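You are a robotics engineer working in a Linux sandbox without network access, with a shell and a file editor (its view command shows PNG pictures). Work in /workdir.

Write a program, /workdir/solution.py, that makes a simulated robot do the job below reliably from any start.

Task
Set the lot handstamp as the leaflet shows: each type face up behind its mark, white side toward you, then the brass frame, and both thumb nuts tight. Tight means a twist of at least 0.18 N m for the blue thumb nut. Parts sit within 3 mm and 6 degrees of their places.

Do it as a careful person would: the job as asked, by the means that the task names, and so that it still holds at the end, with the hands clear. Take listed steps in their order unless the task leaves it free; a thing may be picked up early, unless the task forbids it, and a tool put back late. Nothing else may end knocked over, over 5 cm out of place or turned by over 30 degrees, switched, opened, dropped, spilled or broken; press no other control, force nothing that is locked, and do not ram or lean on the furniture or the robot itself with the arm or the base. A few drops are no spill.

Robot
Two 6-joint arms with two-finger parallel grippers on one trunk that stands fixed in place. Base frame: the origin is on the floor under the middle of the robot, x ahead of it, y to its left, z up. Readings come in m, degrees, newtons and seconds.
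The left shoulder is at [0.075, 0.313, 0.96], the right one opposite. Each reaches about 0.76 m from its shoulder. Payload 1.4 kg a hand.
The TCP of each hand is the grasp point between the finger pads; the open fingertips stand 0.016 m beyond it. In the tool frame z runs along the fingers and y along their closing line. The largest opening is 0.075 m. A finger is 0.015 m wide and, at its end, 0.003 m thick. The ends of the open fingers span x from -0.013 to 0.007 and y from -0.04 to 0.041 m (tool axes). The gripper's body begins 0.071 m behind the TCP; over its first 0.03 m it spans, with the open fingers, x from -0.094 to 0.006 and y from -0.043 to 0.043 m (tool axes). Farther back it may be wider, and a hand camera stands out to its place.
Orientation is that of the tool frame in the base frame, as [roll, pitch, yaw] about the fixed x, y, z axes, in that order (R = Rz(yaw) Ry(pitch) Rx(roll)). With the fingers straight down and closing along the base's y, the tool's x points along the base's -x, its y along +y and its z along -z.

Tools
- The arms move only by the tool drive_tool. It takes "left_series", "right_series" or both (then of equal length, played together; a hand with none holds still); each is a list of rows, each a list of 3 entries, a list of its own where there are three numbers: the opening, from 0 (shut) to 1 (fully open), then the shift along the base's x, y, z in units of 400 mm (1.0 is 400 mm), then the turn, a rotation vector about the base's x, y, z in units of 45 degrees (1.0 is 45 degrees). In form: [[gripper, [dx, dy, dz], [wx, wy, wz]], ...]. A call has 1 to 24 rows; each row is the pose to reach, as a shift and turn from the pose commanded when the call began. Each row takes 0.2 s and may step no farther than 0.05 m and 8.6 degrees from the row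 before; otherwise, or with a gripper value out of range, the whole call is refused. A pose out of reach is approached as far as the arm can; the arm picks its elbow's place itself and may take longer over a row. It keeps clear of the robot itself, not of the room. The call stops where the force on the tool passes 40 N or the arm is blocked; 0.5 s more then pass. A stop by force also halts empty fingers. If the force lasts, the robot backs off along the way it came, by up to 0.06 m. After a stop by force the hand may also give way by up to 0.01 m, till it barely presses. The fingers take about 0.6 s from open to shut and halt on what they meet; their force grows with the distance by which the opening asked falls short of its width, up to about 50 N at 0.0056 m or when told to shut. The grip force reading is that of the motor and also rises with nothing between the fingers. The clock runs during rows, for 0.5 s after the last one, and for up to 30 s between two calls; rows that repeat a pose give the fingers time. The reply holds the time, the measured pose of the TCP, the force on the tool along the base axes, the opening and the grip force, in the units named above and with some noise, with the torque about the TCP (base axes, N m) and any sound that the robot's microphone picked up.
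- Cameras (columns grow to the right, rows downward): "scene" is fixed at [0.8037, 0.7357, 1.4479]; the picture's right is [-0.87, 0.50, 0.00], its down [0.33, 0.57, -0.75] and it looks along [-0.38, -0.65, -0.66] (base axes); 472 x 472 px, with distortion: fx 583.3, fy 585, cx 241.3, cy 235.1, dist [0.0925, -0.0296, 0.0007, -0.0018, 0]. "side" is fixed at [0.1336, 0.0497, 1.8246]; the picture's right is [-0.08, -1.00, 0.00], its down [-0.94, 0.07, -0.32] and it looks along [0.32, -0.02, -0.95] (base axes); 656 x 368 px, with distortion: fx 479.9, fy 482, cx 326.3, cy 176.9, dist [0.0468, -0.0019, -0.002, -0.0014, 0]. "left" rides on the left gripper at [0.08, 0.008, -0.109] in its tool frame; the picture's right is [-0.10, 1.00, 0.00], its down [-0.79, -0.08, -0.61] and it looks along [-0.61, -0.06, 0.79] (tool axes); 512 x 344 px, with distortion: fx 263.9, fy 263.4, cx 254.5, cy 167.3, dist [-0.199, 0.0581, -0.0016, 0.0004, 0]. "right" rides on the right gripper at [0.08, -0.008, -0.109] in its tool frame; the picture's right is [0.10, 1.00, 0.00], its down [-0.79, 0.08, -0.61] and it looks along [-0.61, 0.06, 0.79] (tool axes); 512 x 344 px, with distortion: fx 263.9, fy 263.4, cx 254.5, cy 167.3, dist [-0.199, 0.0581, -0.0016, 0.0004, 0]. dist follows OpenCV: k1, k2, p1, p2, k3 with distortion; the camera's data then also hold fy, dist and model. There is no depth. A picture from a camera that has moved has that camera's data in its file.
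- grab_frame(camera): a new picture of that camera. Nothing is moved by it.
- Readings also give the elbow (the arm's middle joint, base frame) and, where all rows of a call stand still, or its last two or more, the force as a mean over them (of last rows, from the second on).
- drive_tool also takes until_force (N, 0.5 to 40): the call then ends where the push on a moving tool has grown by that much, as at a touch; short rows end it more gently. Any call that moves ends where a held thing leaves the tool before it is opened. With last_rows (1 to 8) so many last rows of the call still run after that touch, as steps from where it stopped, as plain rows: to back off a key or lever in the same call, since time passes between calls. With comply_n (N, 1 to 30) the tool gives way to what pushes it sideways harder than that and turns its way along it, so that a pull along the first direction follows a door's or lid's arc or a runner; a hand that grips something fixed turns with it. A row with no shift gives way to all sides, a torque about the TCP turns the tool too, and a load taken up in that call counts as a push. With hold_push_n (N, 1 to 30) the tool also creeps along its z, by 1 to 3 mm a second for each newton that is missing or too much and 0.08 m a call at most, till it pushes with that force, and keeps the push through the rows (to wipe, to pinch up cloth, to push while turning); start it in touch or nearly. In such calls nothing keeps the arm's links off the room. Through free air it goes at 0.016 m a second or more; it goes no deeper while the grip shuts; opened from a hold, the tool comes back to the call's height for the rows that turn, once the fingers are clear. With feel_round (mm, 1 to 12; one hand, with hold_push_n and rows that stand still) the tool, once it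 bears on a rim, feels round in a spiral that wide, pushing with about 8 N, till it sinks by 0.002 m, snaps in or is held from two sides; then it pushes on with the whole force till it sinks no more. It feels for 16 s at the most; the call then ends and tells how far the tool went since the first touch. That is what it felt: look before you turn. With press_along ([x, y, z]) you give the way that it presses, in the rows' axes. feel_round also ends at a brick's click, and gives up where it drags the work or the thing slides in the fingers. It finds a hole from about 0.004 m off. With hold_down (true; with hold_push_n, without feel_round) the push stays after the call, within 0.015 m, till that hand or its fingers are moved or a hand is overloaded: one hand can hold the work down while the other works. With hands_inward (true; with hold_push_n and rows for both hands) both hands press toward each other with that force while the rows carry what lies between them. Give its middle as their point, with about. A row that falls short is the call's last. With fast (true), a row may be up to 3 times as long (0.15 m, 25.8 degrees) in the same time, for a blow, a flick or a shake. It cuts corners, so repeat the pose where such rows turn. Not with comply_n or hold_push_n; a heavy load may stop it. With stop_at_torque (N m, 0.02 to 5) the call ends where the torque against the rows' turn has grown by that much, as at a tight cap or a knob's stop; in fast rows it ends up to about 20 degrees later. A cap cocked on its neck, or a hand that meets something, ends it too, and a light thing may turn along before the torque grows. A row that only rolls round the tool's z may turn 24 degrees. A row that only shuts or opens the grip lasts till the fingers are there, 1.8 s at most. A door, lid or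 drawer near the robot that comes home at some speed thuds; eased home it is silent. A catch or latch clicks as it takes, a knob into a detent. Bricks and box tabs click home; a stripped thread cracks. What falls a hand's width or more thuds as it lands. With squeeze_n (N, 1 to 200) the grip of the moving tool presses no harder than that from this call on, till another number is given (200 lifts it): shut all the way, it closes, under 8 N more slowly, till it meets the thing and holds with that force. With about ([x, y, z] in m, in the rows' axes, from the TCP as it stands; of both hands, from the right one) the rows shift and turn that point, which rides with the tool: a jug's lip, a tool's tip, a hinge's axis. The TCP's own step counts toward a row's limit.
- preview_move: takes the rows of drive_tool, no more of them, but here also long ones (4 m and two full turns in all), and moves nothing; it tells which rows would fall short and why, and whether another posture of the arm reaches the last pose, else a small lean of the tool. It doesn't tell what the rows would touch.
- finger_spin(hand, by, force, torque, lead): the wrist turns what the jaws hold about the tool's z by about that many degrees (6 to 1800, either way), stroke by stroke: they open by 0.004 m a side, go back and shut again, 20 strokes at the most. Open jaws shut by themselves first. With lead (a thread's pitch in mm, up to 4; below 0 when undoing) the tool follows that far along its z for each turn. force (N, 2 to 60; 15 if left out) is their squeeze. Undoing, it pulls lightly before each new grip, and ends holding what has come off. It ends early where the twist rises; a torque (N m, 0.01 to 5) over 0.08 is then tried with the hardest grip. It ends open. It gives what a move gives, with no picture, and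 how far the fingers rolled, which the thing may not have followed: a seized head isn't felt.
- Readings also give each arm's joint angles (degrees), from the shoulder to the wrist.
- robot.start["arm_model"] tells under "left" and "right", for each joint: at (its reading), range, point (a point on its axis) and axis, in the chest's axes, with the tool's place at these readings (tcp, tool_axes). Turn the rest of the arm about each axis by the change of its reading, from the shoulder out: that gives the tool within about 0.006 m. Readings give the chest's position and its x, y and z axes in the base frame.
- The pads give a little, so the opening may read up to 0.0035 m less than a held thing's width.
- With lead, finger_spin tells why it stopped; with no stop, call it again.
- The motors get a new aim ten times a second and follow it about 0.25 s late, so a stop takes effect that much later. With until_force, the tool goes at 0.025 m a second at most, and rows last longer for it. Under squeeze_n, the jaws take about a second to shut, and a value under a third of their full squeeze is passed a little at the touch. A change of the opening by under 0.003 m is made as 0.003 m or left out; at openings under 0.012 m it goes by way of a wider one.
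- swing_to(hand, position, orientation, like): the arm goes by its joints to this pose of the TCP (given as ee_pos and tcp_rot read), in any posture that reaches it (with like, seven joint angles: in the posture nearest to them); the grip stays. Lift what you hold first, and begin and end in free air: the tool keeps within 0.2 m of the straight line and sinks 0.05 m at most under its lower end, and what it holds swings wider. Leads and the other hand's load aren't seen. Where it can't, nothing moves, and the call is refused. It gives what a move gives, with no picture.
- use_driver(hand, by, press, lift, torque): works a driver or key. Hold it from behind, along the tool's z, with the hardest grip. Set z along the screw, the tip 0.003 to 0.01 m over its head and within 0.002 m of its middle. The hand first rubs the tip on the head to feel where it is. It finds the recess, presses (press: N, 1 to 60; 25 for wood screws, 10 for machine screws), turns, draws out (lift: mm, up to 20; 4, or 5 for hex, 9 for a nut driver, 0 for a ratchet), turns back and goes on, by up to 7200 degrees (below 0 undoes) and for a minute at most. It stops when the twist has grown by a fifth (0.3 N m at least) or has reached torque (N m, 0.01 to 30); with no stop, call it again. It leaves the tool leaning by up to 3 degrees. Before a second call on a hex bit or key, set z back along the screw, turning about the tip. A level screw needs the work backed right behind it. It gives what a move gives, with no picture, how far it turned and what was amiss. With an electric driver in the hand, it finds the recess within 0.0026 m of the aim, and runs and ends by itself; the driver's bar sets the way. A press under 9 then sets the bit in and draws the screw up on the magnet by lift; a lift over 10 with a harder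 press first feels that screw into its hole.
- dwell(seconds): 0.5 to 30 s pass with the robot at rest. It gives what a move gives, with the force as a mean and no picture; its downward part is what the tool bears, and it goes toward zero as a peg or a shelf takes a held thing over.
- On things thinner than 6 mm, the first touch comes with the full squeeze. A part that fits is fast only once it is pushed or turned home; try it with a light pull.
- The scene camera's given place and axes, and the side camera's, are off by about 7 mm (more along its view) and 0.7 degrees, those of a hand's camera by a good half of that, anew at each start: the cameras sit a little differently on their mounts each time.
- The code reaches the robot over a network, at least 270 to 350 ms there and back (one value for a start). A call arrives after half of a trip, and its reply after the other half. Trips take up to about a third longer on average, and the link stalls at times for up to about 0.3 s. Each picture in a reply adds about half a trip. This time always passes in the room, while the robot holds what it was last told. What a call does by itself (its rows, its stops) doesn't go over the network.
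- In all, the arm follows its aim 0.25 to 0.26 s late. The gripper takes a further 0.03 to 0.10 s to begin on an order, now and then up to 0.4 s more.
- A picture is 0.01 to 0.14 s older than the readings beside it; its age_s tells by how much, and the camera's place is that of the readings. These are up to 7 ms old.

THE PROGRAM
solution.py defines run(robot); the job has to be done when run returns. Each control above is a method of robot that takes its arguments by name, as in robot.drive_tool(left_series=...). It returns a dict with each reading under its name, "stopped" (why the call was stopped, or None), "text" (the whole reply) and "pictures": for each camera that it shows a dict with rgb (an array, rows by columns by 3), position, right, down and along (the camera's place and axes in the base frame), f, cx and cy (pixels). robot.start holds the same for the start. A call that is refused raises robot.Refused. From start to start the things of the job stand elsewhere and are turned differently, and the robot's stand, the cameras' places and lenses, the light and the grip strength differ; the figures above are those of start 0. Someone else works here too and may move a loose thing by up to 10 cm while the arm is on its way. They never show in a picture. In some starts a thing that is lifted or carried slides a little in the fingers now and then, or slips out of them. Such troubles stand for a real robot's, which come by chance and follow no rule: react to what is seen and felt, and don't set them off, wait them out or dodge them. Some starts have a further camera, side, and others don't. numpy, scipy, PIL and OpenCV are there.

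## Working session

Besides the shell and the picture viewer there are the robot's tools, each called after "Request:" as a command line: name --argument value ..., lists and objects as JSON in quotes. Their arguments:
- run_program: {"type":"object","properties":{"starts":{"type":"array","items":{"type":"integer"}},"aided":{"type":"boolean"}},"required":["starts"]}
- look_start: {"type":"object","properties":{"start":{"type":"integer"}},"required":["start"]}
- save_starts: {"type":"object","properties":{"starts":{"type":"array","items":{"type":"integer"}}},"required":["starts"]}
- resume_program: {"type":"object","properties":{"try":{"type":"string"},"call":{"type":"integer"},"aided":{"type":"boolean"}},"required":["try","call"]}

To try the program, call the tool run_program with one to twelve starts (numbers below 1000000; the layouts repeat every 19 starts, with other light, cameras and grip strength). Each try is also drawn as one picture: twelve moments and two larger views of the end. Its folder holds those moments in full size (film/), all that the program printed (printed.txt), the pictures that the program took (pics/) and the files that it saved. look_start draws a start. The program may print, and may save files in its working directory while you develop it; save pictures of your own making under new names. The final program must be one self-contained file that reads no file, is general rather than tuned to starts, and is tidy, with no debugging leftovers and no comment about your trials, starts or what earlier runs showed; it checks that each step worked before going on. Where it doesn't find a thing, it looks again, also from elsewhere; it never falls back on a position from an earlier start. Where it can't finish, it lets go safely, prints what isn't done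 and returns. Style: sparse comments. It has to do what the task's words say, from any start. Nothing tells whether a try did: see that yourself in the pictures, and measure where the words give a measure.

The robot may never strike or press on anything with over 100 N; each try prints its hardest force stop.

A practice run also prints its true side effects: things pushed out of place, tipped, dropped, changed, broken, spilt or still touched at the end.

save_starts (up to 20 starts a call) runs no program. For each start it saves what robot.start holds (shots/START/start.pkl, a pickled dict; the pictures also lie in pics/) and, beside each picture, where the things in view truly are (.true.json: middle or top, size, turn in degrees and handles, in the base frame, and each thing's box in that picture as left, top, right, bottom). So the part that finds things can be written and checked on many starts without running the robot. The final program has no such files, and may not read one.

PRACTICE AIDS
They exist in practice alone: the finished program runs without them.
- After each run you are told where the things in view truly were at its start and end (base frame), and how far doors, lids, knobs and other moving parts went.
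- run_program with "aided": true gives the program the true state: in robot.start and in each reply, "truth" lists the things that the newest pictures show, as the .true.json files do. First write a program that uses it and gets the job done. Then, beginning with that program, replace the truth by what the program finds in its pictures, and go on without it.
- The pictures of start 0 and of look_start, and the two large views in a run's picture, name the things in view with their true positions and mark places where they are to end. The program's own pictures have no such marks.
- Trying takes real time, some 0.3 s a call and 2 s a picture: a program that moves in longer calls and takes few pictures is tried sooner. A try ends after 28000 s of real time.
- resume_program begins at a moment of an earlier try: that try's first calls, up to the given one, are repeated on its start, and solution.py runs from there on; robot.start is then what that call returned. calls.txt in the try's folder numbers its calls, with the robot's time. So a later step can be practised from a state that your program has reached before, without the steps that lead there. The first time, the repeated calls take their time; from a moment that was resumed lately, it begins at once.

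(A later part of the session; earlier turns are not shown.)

```bash
cd /workdir; cat src/b_model.py
```

```text
# ------------------------------------------------------------------- model

LINE = 'LOT47293'
PITCH, TYPE_WIDTH, SLOT_END = 14.2, 13.8, 56.8
SLOT_FLOOR, BLOCK_TOP, STUD_TOP, STUD_Y = 16.0, 25.0, 43.0, 94.0
TYPE_TOP, FACE, FRAME_THICK, NUT_THICK = 33.5, 34.7, 8.0, 13.0
TABLE = -12.0
RACKS = [(-45, 1), (17, 1), (-45, -1)]
RACK_PLACES = np.array([(x, side * y) for x, side in RACKS for y in (173, 217, 261, 305)], float)
LEVELS = (0, TABLE, 12, SLOT_FLOOR, BLOCK_TOP, BLOCK_TOP + FRAME_THICK)
NUT, FRAME, UNREAD = 'nut', 'frame', 'type ?'

# Strokes of the type faces, as (y, x) pairs.
GLYPHS = {
    'L': [[(-4.3, 5.6), (-4.3, -5.8), (4.1, -5.8)]],
    'O': [[(-2.2, 5.8), (2.2, 5.8), (4.3, 3.5), (4.3, -3.5), (2.2, -5.8), (-2.2, -5.8), (-4.3, -3.5),
           (-4.3, 3.5), (-2.2, 5.8)]],
    'T': [[(-4.1, 5.8), (4.1, 5.8)], [(0, 5.8), (0, -5.6)]],
    'E': [[(4.1, 5.8), (-4.3, 5.8), (-4.3, -5.8), (4.1, -5.8)], [(-4.3, 0.2), (1.8, 0.2)]],
    'F': [[(4.1, 5.8), (-4.3, 5.8), (-4.3, -5.6)], [(-4.3, 0.2), (1.8, 0.2)]],
    '1': [[(-3.1, 3.1), (0, 5.8), (0, -5.8)], [(-3.2, -5.8), (3.2, -5.8)]],
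    '2': [[(-4.3, 3.5), (-2.2, 5.8), (2.2, 5.8), (4.3, 3.5), (4.3, 1.5), (-4.3, -5.8), (4.1, -5.8)]],
    '3': [[(-4.1, 5.8), (4.3, 5.8), (-0.4, 0.9), (2.4, 0.7), (4.3, -1.3), (4.3, -3.5), (2.2, -5.8), (-4.1, -5.8)]],
    '4': [[(2.2, -5.6), (2.2, 5.8), (-4.3, -2.2), (4.2, -2.2)]],
    '5': [[(4.1, 5.8), (-4.3, 5.8), (-4.3, 0.9), (2.2, 0.9), (4.3, -1.2), (4.3, -3.5), (2.2, -5.8), (-4.1, -5.8)]],
    '7': [[(-4.1, 5.8), (4.3, 5.8), (-1.7, -5.6)]],
    '9': [[(4.3, -0.6), (-2.2, -0.6), (-4.3, 1.4), (-4.3, 3.5), (-2.2, 5.8), (2.2, 5.8), (4.3, 3.5), (4.3, -2.3),
           (1.8, -5.8), (-2.6, -5.8)]],
}

# Rough colours of upward faces and of flanks.
COLOURS = {
    'table': [(200, 175, 100), (200, 175, 100)], 'board': [(175, 167, 142), (135, 120, 85)],
    'type': [(36, 38, 42), (28, 30, 33)], 'label': [(200, 200, 195), (200, 200, 195)],
    'red': [(200, 70, 45), (150, 45, 30)], 'metal': [(150, 155, 162), (125, 120, 95)],
    'wood': [(135, 100, 72), (115, 84, 55)], 'rail': [(160, 128, 95), (115, 88, 62)],
    'cradle': [(68, 76, 86), (25, 27, 30)], 'paper': [(215, 215, 212), (200, 202, 198)],
    'brass': [(140, 108, 22), (125, 85, 12)], 'nut': [(32, 64, 150), (26, 53, 125)],
    'hole': [(12, 24, 60), (12, 24, 60)], 'unsure': [(85, 92, 100), (85, 92, 100)],
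}
MATERIALS = list(COLOURS)
TABLE_TOP, UNSURE, METAL, BLACK, RED, BRASS, BLUE = map(
    MATERIALS.index, ('table', 'unsure', 'metal', 'type', 'red', 'brass', 'nut'))
LOG_COLOURS = np.log(np.array(list(COLOURS.values()), float))
CORNERS = np.array(list(itertools.product((-1, 1), repeat=3)), float)
BOX_EDGES = np.array([(i, j) for i in range(8) for j in range(i) if bin(i ^ j).count('1') == 1])


def box(xs, ys, zs, material='unsure', T=np.eye(4)):
    """A box from its spans; a single number stands for a span of plus and minus that."""
    spans = np.array([(-s, s) if np.isscalar(s) else s for s in (xs, ys, zs)], float)
    return T @ pose(spans.mean(1)), np.abs(np.diff(spans)[:, 0]) / 2, MATERIALS.index(material)


def prism(radius, sides, zs, material, place=(0, 0, 0)):
    return [box(radius, radius * np.tan(np.pi / sides), zs, material, yawed(place, a))
            for a in np.arange(0, 180, 360 / sides)]


class Boxes:
    def __init__(self, boxes):
        self.T, self.half, self.material = (np.array(column) for column in zip(*boxes))

    def __len__(self):
        return len(self.T)

    def placed(self, T):
        return list(zip(T @ self.T, self.half, self.material))

    def around(self, point, reach):
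        """The boxes near a point, and those that are large."""
        near = norm(np.maximum(np.abs(self.origins(point)) - self.half, 0), axis=1) < reach
        keep = near | (self.half.max(1) > 130)
        return Boxes(zip(self.T[keep], self.half[keep], self.material[keep]))

    def local(self, vectors):
        axes = self.T[:, :3, :3].transpose(1, 0, 2).reshape(3, -1).astype(np.float32)
        return (vectors.astype(np.float32) @ axes).reshape(len(vectors), len(self), 3)

    def origins(self, point):
        return np.einsum('mji,mj->mi', self.T[:, :3, :3], point - self.T[:, :3, 3]).astype(np.float32)

    def cast(self, origin, rays):
        """Range, box and outward normal of what each ray meets first."""
        d = self.local(rays)
        rate = 1 / np.where(np.abs(d) < 1e-9, np.float32(1e-9), d)
        middle, reach = -self.origins(origin) * rate, np.abs(rate) * self.half.astype(np.float32)
        lo, hi = middle - reach, middle + reach
        enter = np.maximum(np.maximum(lo[..., 0], lo[..., 1]), lo[..., 2])
        leave = np.minimum(np.minimum(hi[..., 0], hi[..., 1]), hi[..., 2])
        enter = np.where((enter <= leave) & (enter > 0), enter, np.inf)
        each, first = np.arange(len(rays)), enter.argmin(1)
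        axis = lo[each, first].argmax(1)
        return enter[each, first], first, -self.T[first, :3, axis] * np.sign(d[each, first, axis])[:, None]

    def distance(self, points):
        """Signed distance from each point to the nearest box."""
        d = np.abs(self.local(points) + self.origins(np.zeros(3))) - self.half.astype(np.float32)
        deepest = np.maximum(np.maximum(d[..., 0], d[..., 1]), d[..., 2])
        d = np.maximum(d, 0) ** 2
        return (np.sqrt(d[..., 0] + d[..., 1] + d[..., 2]) + np.minimum(deepest, 0)).min(1)

    def tops(self, points):
        """Height of the highest of these upright boxes under or over each point."""
        inside = (np.abs(self.local(points) + self.origins(np.zeros(3))) < self.half)[..., :2].all(-1)
        return np.where(inside, self.T[:, 2, 3] + self.half[:, 2], -np.inf).max(1)

    def skin(self, spacing):
        """Points on the outside, their outward normals as long as their areas, and their materials."""
        rows = []
        for T, half, material in zip(self.T, self.half, self.material):
            counts = np.ceil(2 * half / spacing)
            axes = [(2 * np.arange(n) + 1 - n) * h / n for n, h in zip(counts, half)]
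            for k, s in itertools.product(range(3), (-1, 1)):
                points = carried(T, np.array(list(itertools.product(*axes[:k], [s * half[k]], *axes[k + 1:]))))
                normal = s * T[:3, k] * np.prod(np.delete(2 * half / counts, k))
                rows += [(*point, *normal, material) for point in points]
        rows = np.array(rows)
        rows = rows[self.distance(rows[:, :3] + 0.1 * unit(rows[:, 3:6])) > 0.05]
        return rows[:, :3], rows[:, 3:6], rows[:, 6].astype(int)


class Body:
    """A rigid thing: how it looks, what it fills, and where it is believed to be."""

    def __init__(self, name, kind, looks, solid, T, doubt):
        self.name, self.kind = name, kind
        self.looks, self.solid = Boxes(looks), Boxes(solid)
        self.T, self.doubt = T, doubt
        self.holder = None
        self.seated = self.sure = False
        self.print_edges = np.empty((0, 2, 3))

    def skin(self):
        return self.looks.skin(5 if self.kind == 'frame' else 2.5)

    def outline(self):
        """Points along the edges, in the body's own frame."""
        ends = carried(self.solid.T, self.solid.half[:, None] * CORNERS)[:, BOX_EDGES].reshape(-1, 2, 3)
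        points = np.vstack([np.linspace(a, b, int(norm(b - a) / 10) + 2) for a, b in ends])
        return points[np.unique(np.round(points / 4), axis=0, return_index=True)[1]]

    @property
    def middle(self):
        return carried(self.T, self.outline).mean(0)

    @property
    def standing_type(self):
        return self.kind == 'type' and self.T[2, 2] > 0.9

    def poses_alike(self):
        step = {'type': 360, 'frame': 180, 'nut': 30}[self.kind]
        return self.T @ np.array([yawed((0, 0, 0), yaw) for yaw in range(0, 360, step)])

    def attitudes(self):
        """The ways a type may lie, as poses over a point of the ground under its middle."""
        for R in (turn(vector * DEG) for vector in (90 * X, -90 * X, 99.3 * Y, -99.3 * Y)):
            points = self.outline @ R.T
            yield pose(-np.r_[(points.min(0) + points.max(0))[:2] / 2, points[:, 2].min()], R)


def make_board():
    looks = [box((-200, 500), (-340, 800), (-50, TABLE), 'table'),
             box((-75.5, 207), 329, (TABLE, 0), 'board')]
    for s in (-1, 1):
        looks += [box(33.4, (s * 113.2, s * 120.8), (0, 10), 'cradle'),
                  box((85.5, 143.5), (s * 80 - 218, s * 80 - 208), (0, 12), 'rail')]
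        looks += [box((k * 26, k * 33.4), (s * 83.3, s * 113.2), (0, 10), 'cradle') for k in (-1, 1)]
        looks += [box((x + s * 12.7, x + s * 17.8), (k * 158, k * 320), (0, 3), 'rail') for x, k in RACKS]
    carton = box((25, 400), (368, 800), (TABLE, 185))
    return Body('board', 'fixed', looks, looks + [carton], pose(), spread(0.01, 0.002))


def make_leaflet():
    sheet = box((0, 3), (-92, 328.5), (0, 297), 'paper', pose((66.5, 0, 2), turn(Y * 15 * DEG)))
    looks = [sheet, box((71.5, 200), (-92, 328.5), (0, 4)), box((65.5, 70.5), (-92, 328.5), (0, 0.7))]
    return Body('leaflet', 'fixed', looks, [sheet, box((110, 205), (-92, 328.5), (0, 170))],
                pose(), spread((0.7, 0.7, 0.3), 0.15))


def make_block():
    top = (SLOT_FLOOR, BLOCK_TOP - 0.2)
    solid = [box(24.5, 111.5, (0, SLOT_FLOOR), 'wood')]
    looks = [box((-22.8, -12.4), 57, (top[1], BLOCK_TOP), 'paper')]
    for s in (-1, 1):
        solid += [box((s * 12.4, s * 24), 110.4, top, 'metal'),
                  box(12.4, (s * 56.8, s * 110.4), top, 'metal')]
        solid += prism(2.6, 8, (top[1], STUD_TOP), 'unsure', (0, s * STUD_Y, 0))
        looks += [box((s * 12.38, s * 12.4), 56.8, top, 'wood'), box(12.4, (s * 56.78, s * 56.8), top, 'wood')]
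    return Body('block', 'fixed', solid + looks, solid, pose(), spread((0.5, 0.5, 0.05), (0.02, 0.02, 0.2)))


def make_type(glyph, T):
    foot = box(12, 6.9, (0, 9), 'type')
    looks = [foot, box(8, 6.9, (9, TYPE_TOP), 'type'), box((-8.15, -8), 6.1, (17.7, 32.4), 'label')]
    if glyph not in GLYPHS:
        looks.append(box(7, 5.4, (TYPE_TOP, 35.3)))
    for stroke in GLYPHS.get(glyph, []):
        for (y0, x0), (y1, x1) in zip(stroke, stroke[1:]):
            looks.append(box((-0.7, np.hypot(x1 - x0, y1 - y0) + 0.7), 0.9, (TYPE_TOP, 35.3), 'red',
                             yawed((x0, y0, 0), np.arctan2(y1 - y0, x1 - x0) / DEG)))
    solid = [foot, box(8, 6.9, (9, TYPE_TOP)), box(7, 5.4, (TYPE_TOP, 35.5))]
    doubt = spread((1.5, 1.5, 0.1), (0.2, 0.2, 3)) if T[2, 2] > 0.9 else spread((1.5, 1.5, 0.7), 3)
    return Body('type ' + glyph, 'type', looks, solid, T, doubt)


def make_frame(T):
    solid = []
    for s in (-1, 1):
        solid += [box((s * 9, s * 20), 110.4, (0, FRAME_THICK), 'brass'),
                  box(9, (s * 57.3, s * 110.4), (0, FRAME_THICK), 'brass')]
    if T[2, 2] < 0:
        T = T @ pose(FRAME_THICK * Z, turn(Y * np.pi))
    T = T @ yawed((0, 0, 0), 180 * (T[1, 1] < 0))
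    doubt = spread((2, 2, 0.05), (0.1, 0.05, 1.5)) if T[2, 2] > 0.99999 else spread((2, 2, 0.1), (0.3, 2.5, 1.5))
    return Body(FRAME, 'frame', solid, solid, T, doubt)


def make_nut(T):
    solid = prism(13, 12, (3, NUT_THICK), 'nut') + prism(6, 8, (0, 3), 'unsure')
    looks = solid + prism(2.7, 8, (12, NUT_THICK + 0.02), 'hole')
    doubt = spread((2, 2, 0.15), (0.3, 0.3, 5)) if T[2, 2] > 0.99999 else spread((2, 2, 0.5), 4)
    return Body(NUT, 'nut', looks, solid, T, doubt)


# For seeking a fallen part: its maker, its telling material, the least patch of that, the point which such
# a patch shows, the steps of the search, and groups of attitudes to begin from.
FALLEN = {
    'frame': (make_frame, BRASS, 400, 0 * Z, np.r_[4, 16, 4, 4 * DEG, 10 * DEG, 4 * DEG],
              [[pose(y * Y, turn(Y * roll * DEG)) for y in (-40, 0, 40)] for roll in (0, 30, 60, 90)]),
    'type': (functools.partial(make_type, '?'), UNSURE, 12, 20 * Z, np.r_[2.5, 2.5, 3, 7 * DEG, 7 * DEG, 7 * DEG],
             [[pose(axes=turn(Y * tilt * DEG)) @ yawed(z * Z, spin) for spin in (0, 90, 180, 270) for z in (-14, -6, 2)]
              for tilt in (0, 55, 95, 180)]),
    'nut': (make_nut, BLUE, 60, 9 * Z, np.r_[2, 2, 2, 8 * DEG, 8 * DEG, 0],
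            [[pose(axes=turn(Y * tilt * DEG))] for tilt in (10, 40)]),
}

# A finger's outline in the tool frame: x, thickness outward from its pad, z.
FINGER_OUTLINES = np.array([
    [(6.1, 24.8, -53.7), (5.9, 7.5, -11.5), (5.6, 2.9, 16.3), (4.2, 0.7, 17.6), (-7.3, 0, 14.5),
     (-44, 1.7, -28.2)],
    [(5.8, 23.1, -49.1), (5.6, 7.5, -11.4), (5.5, 2.6, 16.3), (4.6, 0.1, 16.5), (-8.1, -0.2, 13.8),
     (-43.9, 1.5, -28.4)]])
# Sections across a finger: z, least x, thickness.
FINGER_SECTIONS = np.array([(16, -6.5, 2.7), (-12, -30, 7.5), (-29, -44, 14.5), (-54, -66, 25),
                            (-71, -80, 25)], float)


def finger_points(opening, levels, spacing):
    points = []
    for z in levels:
        back, thick = (np.interp(-z, -FINGER_SECTIONS[:, 0], FINGER_SECTIONS[:, k]) for k in (1, 2))
        for x in np.linspace(back, 6, int(np.ceil((6 - back) / spacing)) + 1):
            points += [(x, s * (opening / 2 + t), z) for s in (-1, 1) for t in (0, thick)]
    return np.array(points)


@functools.cache
def hand_balls(opening):
    """Centres and radii of balls that cover the hand, with more to spare farther from the tips."""
    tips = finger_points(opening, (16, 12, 8, 4, 0, -5, -10), 5)
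    roots = finger_points(opening, (-18, -29, -42, -56), 14)
    palm = np.array(list(itertools.product(np.linspace(-84, -2, 5), np.linspace(-36, 36, 4), (-81, -95))))
    stalk = np.linspace((0, 0, -125), (80, 0, -112), 5)
    wrist = np.linspace((-44, 0, -125), (-44, 0, -240), 5)
    parts = (tips, 0), (roots, 3), (palm, 14), (stalk, 24), (wrist, 44)
    return np.vstack([p for p, _ in parts]), np.concatenate([np.full(len(p), r) for p, r in parts])
```

```bash
cd /workdir; cat src/x14.py src/x15.py; cat src/dev.py; ls runs/060_start250 | head -20; ls runs/060_start250/film
```

```text
# ---- drop tests
_send2 = Arm.send
COUNT = {'n': None}
def send2(self, aims, openings, may_stop=False, **k):
    if self.held and COUNT['n'] is not None and not may_stop:
        n = COUNT['n']
        if n < len(aims):
            COUNT['n'] = None; aims = aims[:n + 2]; o = np.zeros(len(aims)); o[n:] = min(self.way.width + 25, 75)
            _send2(self, aims, o, True, **k); log('   DROP', self.held.name, sp(self.held.T)); self.read(self.robot.dwell(seconds=1))
            raise Trouble('dropped')
        COUNT['n'] -= len(aims)
    return _send2(self, aims, openings, may_stop, **k)
Arm.send = send2
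def truth(job, word):
    things = job.robot.last.get('truth') or []
    things = things.get('things', []) if isinstance(things, dict) else things
    return ['%s y%.0f t%s' % (np.array(t['centre']) * 1000 - job.org, t['yaw'] + 90, t.get('tilt')) for t in things if word in t['name']]
_fallen = Job.spot_fallen
def fallen(self, paint, kind):
    _fallen(self, paint, kind); things = self.robot.last.get('truth') or []; things = things.get('things', []) if isinstance(things, dict) else things
    log('   spot', kind, '%.2f' % self.merit, *['%s mid%s t%.0f%s' % (b.name, carried(b.T, (b.outline.min(0) + b.outline.max(0))[None] / 2)[0], np.degrees(np.arccos(min(b.T[2, 2], 1))), '!' * int(b.sure)) for b in self.loose() if b.kind == kind and (not b.standing_type or b.name == UNREAD)],
        'TRUE', *['%s%s y%.0f t%s' % (NAMES.get(t['name'][:-5], t['name'][-3:]), np.array(t['centre']) * 1000 - self.org, t['yaw'] + 90, t.get('tilt')) for t in things if (t.get('tilt', 0) > 8 or kind != 'type') and t['name'].split()[-1] == kind])
Dev.spot_fallen = fallen
def frame_drops(job, rounds, seed):
    rng = np.random.default_rng(seed); goal = job.block.T @ pose(Z * BLOCK_TOP)
    def take():
        job.clear_block(FRAME); return job.fetch(FRAME, goal)
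    for i in range(rounds):
        t0 = max(a.reply['clock'] for a in job.arms); arm = job.persist(take); _print('round', i, 'took %.0f s' % (max(a.reply['clock'] for a in job.arms) - t0))
        starts = [pose((115, -213, 55)), pose((-125, rng.uniform(-120, 120), 33))]
        try:
            for T in starts[::1 if rng.random() < 0.7 else -1]:
                if arm.joints_for(T @ inv(arm.grip))[1] > 8: break
            job.travel(arm, T @ inv(arm.grip)); n0 = len(job.robot.log)
            COUNT['n'] = int(rng.integers(3, 18) if T[0, 3] > 0 else rng.integers(1, 9))
            job.travel(arm, shifted(goal, Z * 47) @ inv(arm.grip)); COUNT['n'] = 0
            arm.slide(shifted(goal, Z * 32 + np.r_[rng.normal(0, 3, 2), 0]) @ inv(arm.grip), 4)
        except Trouble as t: log(t)
        COUNT['n'] = None; job.persist(job.clear_hand); job.look(job.view_from(job.last_seen[FRAME] * (1, 1, 0), 130)); _print('  lies', *truth(job, 'frame'))
def main(robot):
    job = resume(robot, CK); finish(job, lambda: frame_drops(job, ROUNDS, SEED))
def over_drops(job, rounds, seed):
    rng = np.random.default_rng(seed); goal = job.block.T @ pose(Z * BLOCK_TOP)
    def take():
        job.clear_block(FRAME); return job.fetch(FRAME, goal)
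    for i in range(rounds):
        t0 = max(a.reply['clock'] for a in job.arms); arm = job.persist(take); _print('round', i, 'took %.0f s' % (max(a.reply['clock'] for a in job.arms) - t0))
        try:
            T = nudged(shifted(goal, Z * rng.uniform(31, 47)), np.r_[rng.normal(0, 3, 2), 0, 0, 0, rng.normal(0, 1.5) * DEG])
            job.travel(arm, shifted(T, 12 * Z) @ inv(arm.grip)); job.look(arm); arm.poise(T @ inv(arm.grip), tries=2); COUNT['n'] = 0
            arm.slide(shifted(T, 2 * Z) @ inv(arm.grip), 1)
        except Trouble as t: log(t)
        COUNT['n'] = None; job.persist(job.clear_hand); job.look(job.view_from(job.last_seen[FRAME] * (1, 1, 0), 130)); _print('  lies', *truth(job, 'frame'))
    job.persist(job.set_frame); job.persist(job.spread_line); job.persist(job.inspect)
def main(robot):
    job = resume(robot, CK); finish(job, lambda: globals()[TEST](job, ROUNDS, SEED))
# ---- whole job with drops
_pick = Dev.pick; DRNG = np.random.default_rng(int(time.time())); DROPPED = collections.Counter()
def pick(self, arm, body, grip):
    if DROPPED[body.name] < 1 + (body.kind == 'nut') and body.name != UNREAD and DRNG.random() < CHANCE[body.kind]:
        COUNT['n'] = int(DRNG.integers(2, 17)); DROPPED[body.name] += 1
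    _pick(self, arm, body, grip)
Dev.pick = pick
_release = Job.release
def release(arm, extra): COUNT['n'] = None; _release(arm, extra)
Dev.release = staticmethod(release)
_work = Dev.work
def work(self, *a): COUNT['n'] = None; _work(self, *a)
Dev.work = work
def main(robot):
    job = Dev(robot); finish(job, job.do)

# ---- development harness
import pickle, time, sys, traceback, io
np.set_printoptions(precision=1, suppress=True, linewidth=170)
NAMES = {'letter l': 'L', 'letter o': 'O', 'letter t': 'T', 'letter e': 'E', 'letter f': 'F', 'figure one': '1', 'figure two': '2', 'figure three': '3', 'figure four': '4', 'figure five': '5', 'figure seven': '7', 'figure nine': '9'}
def s6(g): return '[%.1f %.1f %.1f | %.1f %.1f %.1f]' % (*g[:3], *(g[3:] / DEG))
def sp(T): return s6(gap(T, pose()))
TRACE = []
def log(*a): TRACE.append(' '.join(map(str, a)))
_print = print
def print(*a): _print(*a); log('>>', *a)
class Proxy:
    def __init__(s, r): s.r = r; s.n = 0; s.start = r.start; s.Refused = r.Refused; s.log = []; s.last = r.start
    def __getattr__(s, k):
        f = getattr(s.r, k)
        def g(**kw):
            s.n += 1; out = f(**kw); s.last = out
            s.log.append((k, kw, {a: b for a, b in out.items() if a != 'pictures'}))
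            if out.get('stopped'): log('   STOP', out['stopped'])
            for l in out.get('text', '').split('\n'):
                if 'sound' in l or 'thud' in l or 'click' in l or 'crack' in l: log('   SOUND', l)
            return out
        return g
def resume(robot, f):
    class U(pickle.Unpickler):
        def find_class(s, m, n): return globals()[n] if n in globals() and isinstance(globals()[n], type) else super().find_class(m, n)
    j, Dev.n = U(open('/workdir/runs/' + f, 'rb')).load(); j.robot = robot; j.grudges = collections.Counter(); j.leaflet = j.bodies[2]; j.sights = []
    for a in j.arms: a.robot = robot
    for b in j.bodies: b.name = b.kind if b.kind in ('nut', 'frame') else b.name
    return j
def fz(a): return 'F%s M%s o%.1f f%.0f' % (a.reply[a.side + '_contact_force'], a.reply[a.side + '_wrist_torque'], a.opening, a.reply[a.side + '_finger_force'])
def gs(g):
    R = g.tool[:3, :3]; return 'y%d t%d c%.1f' % (round(np.degrees(np.arctan2(-R[0, 1], R[1, 1]))), round(np.degrees(np.arccos(-R[2, 2]))), g.cost)
def short(x):
    if isinstance(x, Arm): return x.side
    if isinstance(x, Body): return x.name + sp(x.T)
    if isinstance(x, Grip): return gs(x)
    if isinstance(x, np.ndarray): return sp(x) if x.shape == (4, 4) else str(x)
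    if isinstance(x, (list, tuple)): return '(' + ' '.join(map(short, x)) + ')' if len(x) < 9 else '...'
    if isinstance(x, float): return '%.1f' % x
    return str(x)
def origin(start):
    things = start['truth']; things = things['things'] if isinstance(things, dict) else things
    c = np.array([t['centre'][:2] for t in things if t['name'].endswith('type')]) * 1000
    best = max(((x, y) for x in (428, 478, 528) for y in range(-100, 101, 50)), key=lambda o: (norm(c[:, None] - o - RACK_PLACES, axis=-1) < 3).sum())
    return np.array((*best, 722.))
class Dev(Job):
    n = 0; org = None
    def look(self, arm):
        before = arm.tool; self.edges = None; g0 = arm.anchor
        pre = dict(marks=self.block.print_edges, bodies=[(b.name, b.T.copy(), b.doubt.copy(), b.holder is not None, b.seated) for b in self.bodies], tool=before, doubt=arm.camera_doubt(), mount=arm.mount, opening=arm.opening, side=arm.side, tint=arm.tint, grip=arm.grip, reading=arm.reading)
        try: super().look(arm); ok = True
        except Unseen: ok = False
        v = self.view; Dev.n += 1
        im = cv2.resize((255 * (v.rgb[:, :, ::-1] / 255) ** .7).astype(np.uint8), None, fx=2, fy=2, interpolation=cv2.INTER_CUBIC)
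        if self.edges is not None and len(self.edges):
            e = self.edges; o, w, p, r = e.measure(v, np.array([b.T for b in e.bodies]), 2)
            for u, good in zip(v.project(p), abs(o) < 1): cv2.circle(im, tuple((((u + .5) * 2 - .5) * 16).astype(int)), 8, (0, 255, 0) if good else (255, 0, 255), -1, cv2.LINE_AA, 4)
        cv2.imwrite('k%03d.jpg' % Dev.n, im[::-1, ::-1], [cv2.IMWRITE_JPEG_QUALITY, 85])
        pre.update(pic=dict(rgb=v.rgb, f=v.focal[0], fy=v.focal[1], cx=v.centre[0], cy=v.centre[1], dist=v.dist), T=v.T, after=[b.T.copy() for b in self.bodies], truth=self.robot.last.get('truth'))
        pickle.dump(pre, open('k%03d.pkl' % Dev.n, 'wb'))
        slid = gap(pose(-10 * Z) @ arm.anchor @ inv(pose(-10 * Z) @ g0), pose()) if arm.held else None
        tr = ''; things = self.robot.last.get('truth') or []
        if isinstance(things, dict): things = things.get('things', [])
        if things and self.org is None: self.org = origin(self.robot.start)
        if things and arm.held:
            b = arm.held; pts = carried(b.T, b.outline); mid = carried(b.T, ((b.outline.min(0) + b.outline.max(0)) / 2)[None])[0]
            c = [t for t in things if t['name'].split()[-1] == b.kind]
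            if c:
                t = min(c, key=lambda t: norm(np.array(t['centre']) * 1000 - self.org - mid))
                tr = ' TRUE%s y%.0f t%.0f/%.0f' % (np.array(t['centre']) * 1000 - self.org - mid, (t['yaw'] + 90 - yaw_of(b.T) + 90) % 180 - 90, t.get('tilt', -1), np.degrees(np.arccos(min(b.T[2, 2], 1))))
        log('    k%03d %s t%.0f %.2f%s' % (Dev.n, arm.side[0], arm.reply['clock'], self.share, '' if ok else ' FAILED'), s6(gap(arm.tool, before)), ' '.join('%s:%d/%d' % (b.name.split()[-1], 100 * f[1], f[0]) for b, f in self.found.items() if b.kind != 'fixed' and norm(b.T[:3, 3] - arm.tool[:3, 3]) < 90 or b is self.block),
            ('held ' + sp(arm.held.T) + (' SLID ' + s6(slid) if norm(slid[:3]) > 1.5 or norm(slid[3:]) > 3 * DEG else '')) if arm.held else '', tr)
        if not ok: raise Unseen('unseen')
    def take_stock(self, arm, *a):
        before = list(self.bodies); super().take_stock(arm, *a)
        gone = [b for b in before if b not in self.bodies and (b.name != UNREAD or not b.standing_type)]; new = [b for b in self.bodies if b not in before]
        if gone or new: log('   stock', *['-' + short(b) for b in gone], *['+' + short(b) + '!' * int(b.sure) for b in new])
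    def work(self, arm, *a):
        super().work(arm, *a); log('     work', sp(inv(self.block.T) @ arm.held.T), fz(arm))
    def ck(self, name):
        r = self.robot; self.robot = None; v = self.view; self.view = self.edges = None; self.sights = []
        for a in self.arms: a.robot = None; a.reply = {k: x for k, x in a.reply.items() if k != 'pictures'}
        pickle.dump((self, Dev.n), open(name + '.ck', 'wb')); self.robot = r; self.view = v
        for a in self.arms: a.robot = r
        log('checkpoint', name, 'call', r.n)
    def persist(self, step, *a, **k):
        self.ck('c%d' % self.robot.n); t = time.process_time()
        def wrapped(*b):
            try: return step(*b)
            except Trouble: raise
            except Exception: print(traceback.format_exc()); raise
        try: return super().persist(wrapped, *a, **k)
        finally: log('done', step.__name__, 'clock %.0f cpu %.0f' % (max(a.reply['clock'] for a in self.arms), time.process_time() - t)); open('trace.txt', 'w').write('\n'.join(TRACE))
def traced(cls, name, show=False):
    f = getattr(cls, name)
    @functools.wraps(f)
    def g(self, *a, **k):
        if not show: log(' ', name, *map(short, a))
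        out = f(self, *a, **k)
        if show: log(' ', name, *map(short, a), '->', short(out))
        return out
    setattr(Dev, name, g)
for _n in ('pick', 'put', 'view_from', 'clear_hand', 'move_aside', 'check_line'): traced(Job, _n)
for _n in ('offset', 'strokes_for'): traced(Job, _n, True)
_tremble, _send = Arm.tremble, Arm.send
def tremble(self, tools, forces=(0, 0, 0), *a, **k):
    out = _tremble(self, tools, forces, *a, **k)
    if self.held and len(tools) > 2: log('     tremble', 'push' if np.any(forces) else '', sp(self.held.T), fz(self))
    return out
def send(self, aims, openings, may_stop=False, **k):
    out = _send(self, aims, openings, may_stop, **k)
    if may_stop: log('     send', len(aims), sp(self.tool @ inv(pose(axes=DOWN))), fz(self))
    return out
_settle = Arm.settle
def settle(self, goal, within, *a):
    try: _settle(self, goal, within, *a)
    finally:
        if np.abs(gap(goal, self.tool)[:3]).max() > within + 0.5: log('     settle', within, s6(gap(goal, self.tool)), fz(self))
Arm.tremble, Arm.send, Arm.settle = tremble, send, settle
def run(robot):
    p = Proxy(robot)
    try: main(p)
    except Exception: print(traceback.format_exc())
    open('trace.txt', 'w').write('\n'.join(TRACE))
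    pickle.dump(p.log, open('log.pkl', 'wb'))
def finish(job, stage):
    for stage in (stage, job.leave):
        try: stage()
        except (Trouble, job.robot.Refused) as trouble: print('Stopped:', trouble)
    print('Not done: ' + ', '.join(job.undone()) if job.undone() else 'The handstamp is set.')
def main(robot):
    job = Dev(robot); finish(job, job.do)
import types as _t
_m = sys.modules['devmod'] = _t.ModuleType('devmod')
for _k, _v in list(globals().items()):
    if isinstance(_v, type) and _v.__module__ == __name__: _v.__module__ = 'devmod'; setattr(_m, _k, _v)
c0.ck
c1035.ck
c1123.ck
c1125.ck
c170.ck
c25.ck
c254.ck
c277.ck
c298.ck
c34.ck
c395.ck
c58.ck
c773.ck
c793.ck
c795.ck
c869.ck
c880.ck
c882.ck
calls.txt
film
00_0s.png
01_50s.png
02_140s.png
03_236s.png
04_369s.png
05_701s.png
06_876s.png
07_1202s.png
08_1514s.png
09_1872s.png
10_2561s.png
11_2771s.png
```

```bash
cd /workdir; cat src/d_arm.py; cat tmp/fake.py; cat tmp/mm.py
```

```text
# -------------------------------------------------------------------- arms

JOINTS = [0, 1, 3, 4, 5, 6]
PLAY = np.array([0.45, 1.55, 1.1, 0.9, 0.7, 0.7]) * DEG
BACKLASH = 0.14 * DEG
STIFFNESS = np.array([80, 80, 80, 10, 10, 10]) * 1000.0
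TREMBLE = PLAY * (1, 1, -1, 1, 1, 1)
DOWN = np.diag([-1.0, 1.0, -1.0])
FULL_OPENING = 75.0
WRIST = np.array([-44.0, 0, -166])
# Points of the hand, and how far ahead they have to stay of the robot's middle to clear its chest.
GUARDS, CHEST, CHEST_TOP = np.array([(0, 0, 0), (-34, 0, -63), (52, 0, -138)]), np.array([204, 236, 194]), 890
# The arm follows badly with its elbow straighter than this.
LEAST_BEND = 35 * DEG
MISHAPS = ('out of reach', 'a pose was out of reach'), ('leant on', 'the arm touched something')


class Arm:
    """One arm with its camera. Its joint offsets and its place are learnt from what it sees."""

    def __init__(self, robot, side):
        self.robot, self.side = robot, side
        self.mirror = 1 if side == 'left' else -1
        model = robot.start['arm_model'][side]
        chest = np.array(robot.start['chest position'])
        self.zero = np.radians(model['at'])[JOINTS]
        self.limits = np.radians(model['range'])[JOINTS].T
        self.pivots = (np.array(model['point'])[JOINTS] + chest) * 1000
        self.axes = unit(np.array(model['axis'])[JOINTS])
        self.zero_pose = pose((np.array(model['tcp']) + chest) * 1000,
                              Rotation.from_matrix(np.transpose(model['tool_axes'])).as_matrix())
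        self.base = pose()
        self.errors = np.zeros((3, 6))
        self.doubt = np.diag(np.r_[30, 30, 30, DEG * np.r_[0.4, 0.4, 2, 1, 1.2, 1.2, 4, 3, 3, 0, 3, 3, 3, 0, 0],
                                   np.full(6, BACKLASH)] ** 2)
        self.reading = self.zero
        self.held = self.way = self.tint = None
        # The held thing in the tool frame: as it was taken, after it has slid, and as last seen.
        self.taken = self.anchor = self.grip = None
        self.read(robot.start)
        self.aim, self.sag, self.burden = self.reading.copy(), np.zeros(6), 0
        self.asked = self.opening
        self.mount = self.told_mount = inv(self.forward(self.reading)[0]) @ camera_pose(robot.start['pictures'][side])

    def forward(self, q):
        """Tool poses in the base frame and their Jacobians."""
        shape = q.shape[:-1]
        R, t, pivots, axes = np.broadcast_to(np.eye(3), shape + (3, 3)), np.zeros(shape + (3,)), [], []
        for i, (pivot, axis) in enumerate(zip(self.pivots, self.axes)):
            pivots.append(R @ pivot + t)
            axes.append(R @ axis)
            K, angle = skew(axis), (q[..., i] - self.zero[i])[..., None, None]
            R = R @ (np.eye(3) + np.sin(angle) * K + (1 - np.cos(angle)) * (K @ K))
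            t = pivots[-1] - R @ pivot
        T = np.zeros(shape + (4, 4))
        T[..., :3, :3], T[..., :3, 3], T[..., 3, 3] = R, t, 1
        T = T @ self.zero_pose
        pivots, axes = np.stack(pivots, -2), np.stack(axes, -2)
        J = np.concatenate([np.cross(axes, T[..., None, :3, 3] - pivots), axes], -1)
        return T, np.swapaxes(J, -1, -2)

    def inverse(self, goals, q):
        """Joint angles for tool poses in the base frame, and how far they miss."""
        q = np.broadcast_to(q, goals.shape[:-2] + (6,)).copy()
        scale = np.array([1, 1, 1, 200, 200, 200])
        for _ in range(30):
            T, J = self.forward(q)
            miss, J = gap(goals, T) * scale, J * scale[:, None]
            if np.abs(miss).max() < 0.01:
                break
            Jt = np.swapaxes(J, -1, -2)
            step = solve(Jt @ J + 20 * np.eye(6), Jt @ miss[..., None])[..., 0]
            q = np.clip(q + step / np.maximum(np.abs(step).max(-1, keepdims=True) / 0.5, 1), *self.limits)
        return q, norm(miss, axis=-1)

    def joints_for(self, goals):
        """True joint angles for tool poses in the work frame, and a measure of the room left to the arm's limits."""
        goals = inv(self.base) @ goals
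        q = np.tile(np.array([0, 30, 95, 45, 90, 0]) * DEG, goals.shape[:-2] + (1,))
        out = carried(goals, WRIST[None])[..., 0, :] - self.pivots[0]
        heading = np.arctan2(out[..., 1], out[..., 0])
        facing = np.arctan2(-goals[..., 1, 0], -goals[..., 0, 0])
        q[..., 0] = -self.mirror * heading
        q[..., 5] = np.clip(self.mirror * ((facing - heading + np.pi) % (2 * np.pi) - np.pi), -2, 2)
        q, miss = self.inverse(goals, q)
        readings = q - self.error(q)
        to_limit = np.minimum(readings - self.limits[0], self.limits[1] - readings).min(-1)
        guards = carried(goals, GUARDS)
        to_chest = (guards[..., 0] - CHEST + 3 * np.maximum(guards[..., 2] - CHEST_TOP, 0)).min(-1)
        room = np.minimum.reduce([2 * (readings[..., 2] - LEAST_BEND) / DEG, 4 * to_limit / DEG, 2 * to_chest])
        return q, np.where(miss < 0.5, room, -miss)

    def motor_rims(self, tool):
        """Points round the wrist motor, which stands out from the hand on the side away from the shoulder."""
        wrist = carried(tool, WRIST[None])[0]
        out = unit(np.cross(tool[:3, 2], np.cross(Z, wrist - carried(self.base, self.pivots[:1])[0])))
        angles = np.arange(12)[:, None] * 30 * DEG
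        rim = 33 * (np.cos(angles) * tool[:3, 2] + np.sin(angles) * np.cross(out, tool[:3, 2]))
        return np.vstack([wrist + far * out + rim for far in (45, 65, 85)])

    def tools_at(self, q):
        return self.base @ self.forward(q)[0]

    def weight_arms(self, q):
        """The lever of the hand's weight about each joint, in m."""
        return -self.forward(q)[1][..., 2, :] / 1000

    def error(self, q):
        """How far the true joint angles lie beyond their readings."""
        offsets, flex, slack = self.errors
        return offsets + flex * self.weight_arms(q) + slack

    @property
    def joints(self):
        return self.reading + self.error(self.reading + self.errors[0])

    @property
    def tool(self):
        return self.tools_at(self.joints)

    def read(self, reply):
        self.reply = reply
        T = pose(np.array(reply[self.side + '_ee_pos']) * 1000,
                 Rotation.from_euler('xyz', reply[self.side + '_tcp_rot'], degrees=True).as_matrix())
        reading = self.inverse(T, np.radians(reply[self.side + '_joint angles'])[JOINTS])[0]
        moved, self.reading = np.abs(reading - self.reading), reading
        self.opening = reply[self.side + '_opening'] * 1000
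        kept = np.r_[np.ones(18), np.exp(-moved / (0.5 * DEG))]
        self.errors[2] *= kept[18:]
        self.doubt = self.doubt * np.outer(kept, kept) + np.diag(
            np.r_[np.zeros(6), 1e-5 * (moved.mean() + 2 * moved), np.zeros(6), (1 - kept[18:] ** 2) * BACKLASH ** 2])
        self.carry()
        return reply

    def carry(self):
        if self.held:
            self.held.T = self.tool @ self.grip

    def sensitivity(self):
        """How the camera's pose changes with what is learnt."""
        T, J = self.forward(self.joints)
        tool = self.base @ T
        camera = tool @ self.mount
        J = lever(camera[:3, 3] - tool[:3, 3]) @ np.kron(np.eye(2), self.base[:3, :3]) @ J
        return np.hstack([lever(camera[:3, 3]), J, J * self.weight_arms(self.joints), J])

    def camera_doubt(self):
        H = self.sensitivity()
        return H @ self.doubt @ H.T + spread(0.15, 0.05)

    def distrust(self):
        self.doubt[6:12, 6:12] += DEG ** 2 * np.eye(6)

    def learn(self, camera, doubt):
        H, before = self.sensitivity(), self.camera_doubt()
        gain = self.doubt @ H.T @ inv(before)
        for _ in range(2):
            step = gain @ gap(camera, self.tool @ self.mount)
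            self.base = pose(step[:3], turn(step[3:6])) @ self.base
            self.errors += step[6:].reshape(3, 6)
        self.doubt = self.doubt - gain @ (before - doubt) @ gain.T

    def picture(self):
        """A picture taken at rest."""
        for _ in range(4):
            picture = self.robot.grab_frame(camera=self.side)['pictures'][self.side]
            if norm(gap(camera_pose(picture) @ inv(self.told_mount), self.forward(self.reading)[0])[:3]) < 2.2:
                break
            self.read(self.robot.dwell(seconds=0.5))
        view = View(picture, self.tool @ self.mount)
        view.hide_hand(self.tool, self.opening)
        return view

    def send(self, aims, openings, may_stop=False, **options):
        """Drives through these joint aims, and tells whether it got to their end."""
        openings = np.broadcast_to(openings, len(aims))
        for first in range(0, len(aims), 24):
            steps = gap(self.forward(aims[first:first + 24])[0], self.forward(self.aim)[0])
            rows = [[float(np.clip(o / FULL_OPENING, 0, 1)), (s[:3] / 400).tolist(), (s[3:] / DEG / 45).tolist()]
                    for s, o in zip(steps, openings[first:])]
            self.read(self.robot.drive_tool(**{self.side + '_series': rows}, **options))
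            self.aim, self.asked = aims[first:first + 24][-1], openings[first:first + 24][-1]
            stopped = self.reply['stopped'] or next((why for sign, why in MISHAPS if sign in self.reply['text']), None)
            if stopped:
                self.aim_anew()
                if not may_stop:
                    raise Trouble(stopped)
                return False
            if self.held and not may_stop and self.opening < self.way.width - 6:
                raise Trouble('the %s has slipped out of the fingers' % self.held.name)
        return True

    def aim_anew(self):
        """Sets the commanded pose, which a stop leaves unknown, to where the arm is."""
        self.sag = np.zeros(6)
        self.aim = self.reading + self.bias(self.reading)
        T = self.forward(self.aim)[0]
        with contextlib.suppress(self.robot.Refused):
            self.read(self.robot.swing_to(hand=self.side, position=(T[:3, 3] / 1000).tolist(),
                                          orientation=Rotation.from_matrix(T[:3, :3]).as_euler('xyz', True).tolist(),
                                          like=np.insert(self.aim / DEG, 2, 0).tolist()))

    def follow(self, path, opening=None, **options):
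        """Follows true joint angles, leading each joint by the lag of its friction."""
        path = path - self.error(path)
        lead = np.clip(self.aim - self.reading - self.bias(self.reading), -PLAY / 2, PLAY / 2)
        aims, last = [], self.reading
        for q in path:
            share = np.clip(np.abs(q - last) / (0.15 * DEG), 0, 1)
            lead = lead + share * (np.sign(q - last) * PLAY / 2 - lead)
            aims.append(q + lead)
            last = q
        aims = self.in_rows(np.array(aims) + self.bias(path))
        return self.send(aims, self.asked if opening is None else opening, **options)

    def bias(self, q, force=(0, 0, 0)):
        """How far the aims must lie beyond these joint angles to bear the load and push with a force."""
        force = (np.asarray(force, float) + Z * self.burden) @ self.base[:3, :3]
        return self.sag + (force[..., None, :] @ self.forward(q)[1][..., :3, :])[..., 0, :] / STIFFNESS

    def unload(self):
        """Leaves the weight of the held thing to what it rests on."""
        aim = self.aim - self.bias(self.reading)
        self.burden = 0
        self.send(np.linspace(self.aim, aim + self.sag, 5)[1:], self.asked)

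    def tremble(self, tools, forces=(0, 0, 0), strength=1.0, fade=8):
        """Goes through tool poses, one to a row, with a tremor that frees the joints of their friction."""
        forces = np.broadcast_to(forces, (len(tools), 3))
        rows = np.minimum(np.arange(len(tools) + fade + 1), len(tools) - 1)
        q = self.inverse(inv(self.base) @ np.array(tools), self.joints)[0]
        aims = (q - self.error(q) + self.bias(q, forces))[rows]
        sizes = np.r_[np.full(len(tools), strength), np.linspace(strength, 0.55, fade), 0]
        return self.send(aims + (sizes * (-1) ** np.arange(len(rows)))[:, None] * TREMBLE, self.asked)

    def poise(self, goal, within=0.6, tries=4):
        """Brings the tool to rest at a pose in free air, as closely as the readings can tell."""
        for _ in range(tries):
            self.tremble([goal] * 2, strength=1.3)
            miss = gap(goal, self.tool)
            self.sag += 0.5 * (self.inverse(inv(self.base) @ goal, self.joints)[0] - self.joints)
            self.sag = np.clip(self.sag, -DEG, DEG)
            if norm(miss[:3] * (1, 1, 0.5)) < within:
                break
        return miss

    def in_rows(self, aims):
        rows = [self.aim]
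        for aim in aims:
            fine = self.forward(np.linspace(rows[-1], aim, 9))[0]
            steps = gap(fine[1:], fine[:-1])
            n = 8 * max(norm(steps[:, :3], axis=1).max() / 45, norm(steps[:, 3:], axis=1).max() / (8 * DEG))
            rows += list(np.linspace(rows[-1], aim, int(n) + 2)[1:])
        return np.array(rows[1:])

    def way_along(self, path):
        """The way from the first joint angles to each, in mm; turns and swings of the joints count too."""
        tools = self.forward(path)[0]
        steps = gap(tools[1:], tools[:-1])
        sizes = norm(steps[:, :3], axis=1), 250 * norm(steps[:, 3:], axis=1), 380 * np.abs(np.diff(path, axis=0))[:, :4].max(1)
        return np.r_[0, np.cumsum(np.max(sizes, 0) + 1e-6)]

    def line(self, start, goal, pace, ease=True):
        """True joint angles along a straight move, about `pace` mm to a row."""
        step = gap(goal, start)
        n = int(self.way_along(self.inverse(inv(self.base) @ np.array([start, goal]), self.joints)[0])[1] / pace) + 1 + ease
        shares = np.arange(1, n + 1) / n
        if ease:
            shares = np.sin(shares * np.pi / 2)
        return self.inverse(inv(self.base) @ np.array([nudged(start, step * s) for s in shares]), self.joints)[0]

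    def paced(self, knots, pace=32):
        """True joint angles along a way through some knots, slow at both ends."""
        fine = np.vstack([np.linspace(a, b, 12, endpoint=False) for a, b in zip(knots, knots[1:])] + [knots[-1:]])
        way = self.way_along(fine)
        ends = np.minimum([0.3 * pace, 0.15 * pace, 0.7 * pace], way[-1] * np.array([0.25, 0.1, 0.3]))
        middle = way[-1] - ends[0] - ends[2]
        stops = np.r_[ends[0] + np.linspace(0, middle, int(middle / pace) + 2), way[-1] - ends[1], way[-1]]
        return np.transpose([np.interp(stops, way, joint) for joint in fine.T])

    def slide(self, goal, pace=20, **options):
        return self.follow(self.line(self.tool, goal, pace), **options)

    def settle(self, goal, within, tries=3):
        """Repeats small moves till the readings put the tool at the goal."""
        miss = 0
        for _ in range(tries):
            if miss > 3:
                self.tremble([goal] * 2, fade=4)
            else:
                self.slide(goal)
            miss = np.abs(gap(goal, self.tool)[:3]).max()
            if miss < within:
                break
        if miss > 7:
            raise Trouble('something holds the %s hand back' % self.side)

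    def aim_for(self, tool):
        q = self.joints_for(tool)[0]
        return q - self.error(q) + self.bias(q)

    def set_opening(self, opening, rows=2, **options):
        return self.send(np.tile(self.aim, (rows, 1)), opening, **options)


import sys,pickle,json,glob,time; sys.path.insert(0,'/workdir')
import numpy as np
exec(open('/workdir/core.py').read()+open('/workdir/src/dev.py').read())
ORG={0:(528,100),1:(528,-100),2:(428,-50),3:(528,100),4:(428,-50),5:(428,-100),6:(428,-100),7:(428,-100),8:(478,50),9:(428,-50),10:(428,0),11:(528,-100),12:(528,0),13:(528,50),14:(528,50),15:(478,0),16:(528,100),17:(478,50),18:(478,50)}
FRAME_PLACE=(115,-213,12)
class Fake:
    Refused=Exception
    def __init__(s,n): s.start=pickle.load(open(f'/workdir/shots/{n}/start.pkl','rb'))
def job(n):
    j=Job(Fake(n))
    for a in j.arms: a.base=pose(-np.array((*ORG[n%19],722.)))
    return j
print=_print
import sys,cv2,numpy as np
# mm.py out cols scale rot files...
out,cols,sc,rot=sys.argv[1],int(sys.argv[2]),float(sys.argv[3]),int(sys.argv[4])
ims=[]
for f in sys.argv[5:]:
    im=cv2.imread(f)
    if rot: im=im[::-1,::-1]
    im=cv2.resize(im,None,fx=sc,fy=sc,interpolation=cv2.INTER_CUBIC)
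    cv2.putText(im,f.split('/')[-1],(5,18),0,0.55,(0,255,255),1)
    ims.append(im)
H=max(i.shape[0] for i in ims);W=max(i.shape[1] for i in ims)
rows=(len(ims)+cols-1)//cols
M=np.zeros((H*rows,W*cols,3),np.uint8)
for j,im in enumerate(ims): M[(j//cols)*H:(j//cols)*H+im.shape[0],(j%cols)*W:(j%cols)*W+im.shape[1]]=im
cv2.imwrite(out,M)
```

```bash
cd /workdir; for s in 250 254 258 262 252; do echo == $s; grep -n -E ">>|DROP" runs/060_start$s/trace.txt | cut -c1-170 | tail -22; ls runs/060_start$s/k*.jpg | tail -1; done
```

```text
== 250
214:   DROP type 2 [-7.7 107.8 59.3 | -0.4 2.6 0.5]
215:>> Trouble: dropped
305:   DROP type 9 [-90.1 30.7 75.3 | 5.8 -6.5 -122.8]
306:>> Trouble: dropped
429:>> Trouble: the type 9 was not found
553:>> Trouble: the type 9 was not found
675:>> Trouble: the type 9 was not found
706:>> Trouble: missed the type ?
844:   DROP frame [-142.5 6.4 52.0 | 1.0 -0.9 -138.2]
845:>> Trouble: dropped
997:   DROP nut [19.1 -186.3 51.7 | 0.2 0.9 -24.8]
998:>> Trouble: dropped
1013:   DROP nut [-2.5 -98.6 60.6 | -0.3 0.9 -0.4]
1014:>> Trouble: dropped
1030:>> Trouble: no way to take the nut
1039:>> Trouble: no way to take the nut
1064:>> Trouble: no way to take the nut
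1072:>> Trouble: no way to take the nut
1087:>> Trouble: no way to take the nut
1106:>> Trouble: no way to take the nut
1108:>> Stopped: no way to take the nut
1115:>> Not done: a tight thumb nut
runs/060_start250/k369.jpg
== 254
95:>> Trouble: the type O would not go into the slot
136:   DROP type T [-42.9 -261.0 46.1 | 0.0 -0.4 0.1]
137:>> Trouble: dropped
190:   DROP type 7 [-54.5 41.3 36.3 | 0.1 -0.3 -60.0]
191:>> Trouble: dropped
271:   DROP type 3 [-64.2 40.8 58.0 | 0.1 0.1 -59.8]
272:>> Trouble: dropped
346:   DROP frame [70.4 -226.8 70.9 | 0.7 -0.8 -0.1]
347:>> Trouble: dropped
424:   DROP nut [-43.3 -146.6 74.3 | 0.1 0.7 153.3]
425:>> Trouble: dropped
616:>> Trouble: the nut is not where it was
728:>> Trouble: the nut was not found
756:>> Trouble: no room for the fingers at the nut
767:   DROP nut [-71.5 26.9 35.5 | 3.5 0.7 -4.0]
768:>> Trouble: dropped
859:>> Trouble: the nut was not found
887:>> Trouble: the nut is not where it was
961:>> Trouble: the nut is not where it was
1063:>> Trouble: the nut was not found
1065:>> Stopped: the nut was not found
1071:>> Not done: a tight thumb nut
runs/060_start254/k345.jpg
== 258
54:>> Trouble: dropped
113:>> Trouble: the type 9 is not where it was
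125:>> Trouble: the type 9 is not where it was
179:   DROP type 7 [-84.4 208.8 42.1 | 3.7 7.6 -25.6]
180:>> Trouble: dropped
220:>> Trouble: the type ? is not where it was
308:   DROP type T [-13.5 -159.4 57.5 | 0.7 1.9 -0.4]
309:>> Trouble: dropped
389:   DROP type L [-2.8 -52.6 36.1 | -0.3 4.0 -0.1]
391:>> Trouble: dropped
524:   DROP nut [-79.8 -197.9 49.0 | -0.1 0.2 13.9]
525:>> Trouble: dropped
719:>> Trouble: the nut was not found
727:>> Trouble: no way to take the nut
845:>> Trouble: the nut was not found
861:>> Trouble: no way to take the nut
904:>> Trouble: no way to take the nut
930:>> Trouble: no room for the fingers at the nut
933:>> Trouble: no way to take the nut
1035:>> Trouble: no way to take the nut
1037:>> Stopped: no way to take the nut
1043:>> Not done: a tight thumb nut
runs/060_start258/k332.jpg
== 262
32:   DROP type 3 [-18.6 137.4 62.0 | 0.4 2.2 0.2]
33:>> Trouble: dropped
52:>> Trouble: no way to take the type 3
79:>> Trouble: no way to take the type 3
95:>> Trouble: no way to take the type 3
106:>> Trouble: no way to take the type 3
121:>> Trouble: no way to take the type 3
140:>> Trouble: no way to take the type 3
164:>> Trouble: no way to take the type 3
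166:>> Stopped: no way to take the type 3
173:>> Not done: type 3, type 9, type 2, type 7, type 4, type T, type O, type L, the brass frame, a tight thumb nut, a tight thumb nut
runs/060_start262/k045.jpg
== 252
54:   DROP type 9 [-95.3 180.0 59.4 | 0.8 2.0 -0.1]
55:>> Trouble: dropped
74:>> Trouble: a pose was out of reach
85:>> Trouble: a pose was out of reach
138:>> Trouble: no room for the fingers at the type ?
148:>> Trouble: no room for the fingers at the type ?
162:>> Trouble: a pose was out of reach
223:   DROP type 7 [-61.9 114.8 55.3 | 0.5 2.3 0.4]
224:>> Trouble: dropped
340:>> Trouble: the type 7 was not found
355:>> Trouble: a pose was out of reach
366:>> Trouble: no room for the fingers at the type ?
378:>> Trouble: a pose was out of reach
390:>> Trouble: a pose was out of reach
399:>> Trouble: no way to take the type 7
423:>> Trouble: missed the type ?
425:>> Stopped: missed the type ?
432:>> Not done: type 7, type 4, type T, type O, type L, the brass frame, a tight thumb nut, a tight thumb nut
runs/060_start252/k142.jpg
```

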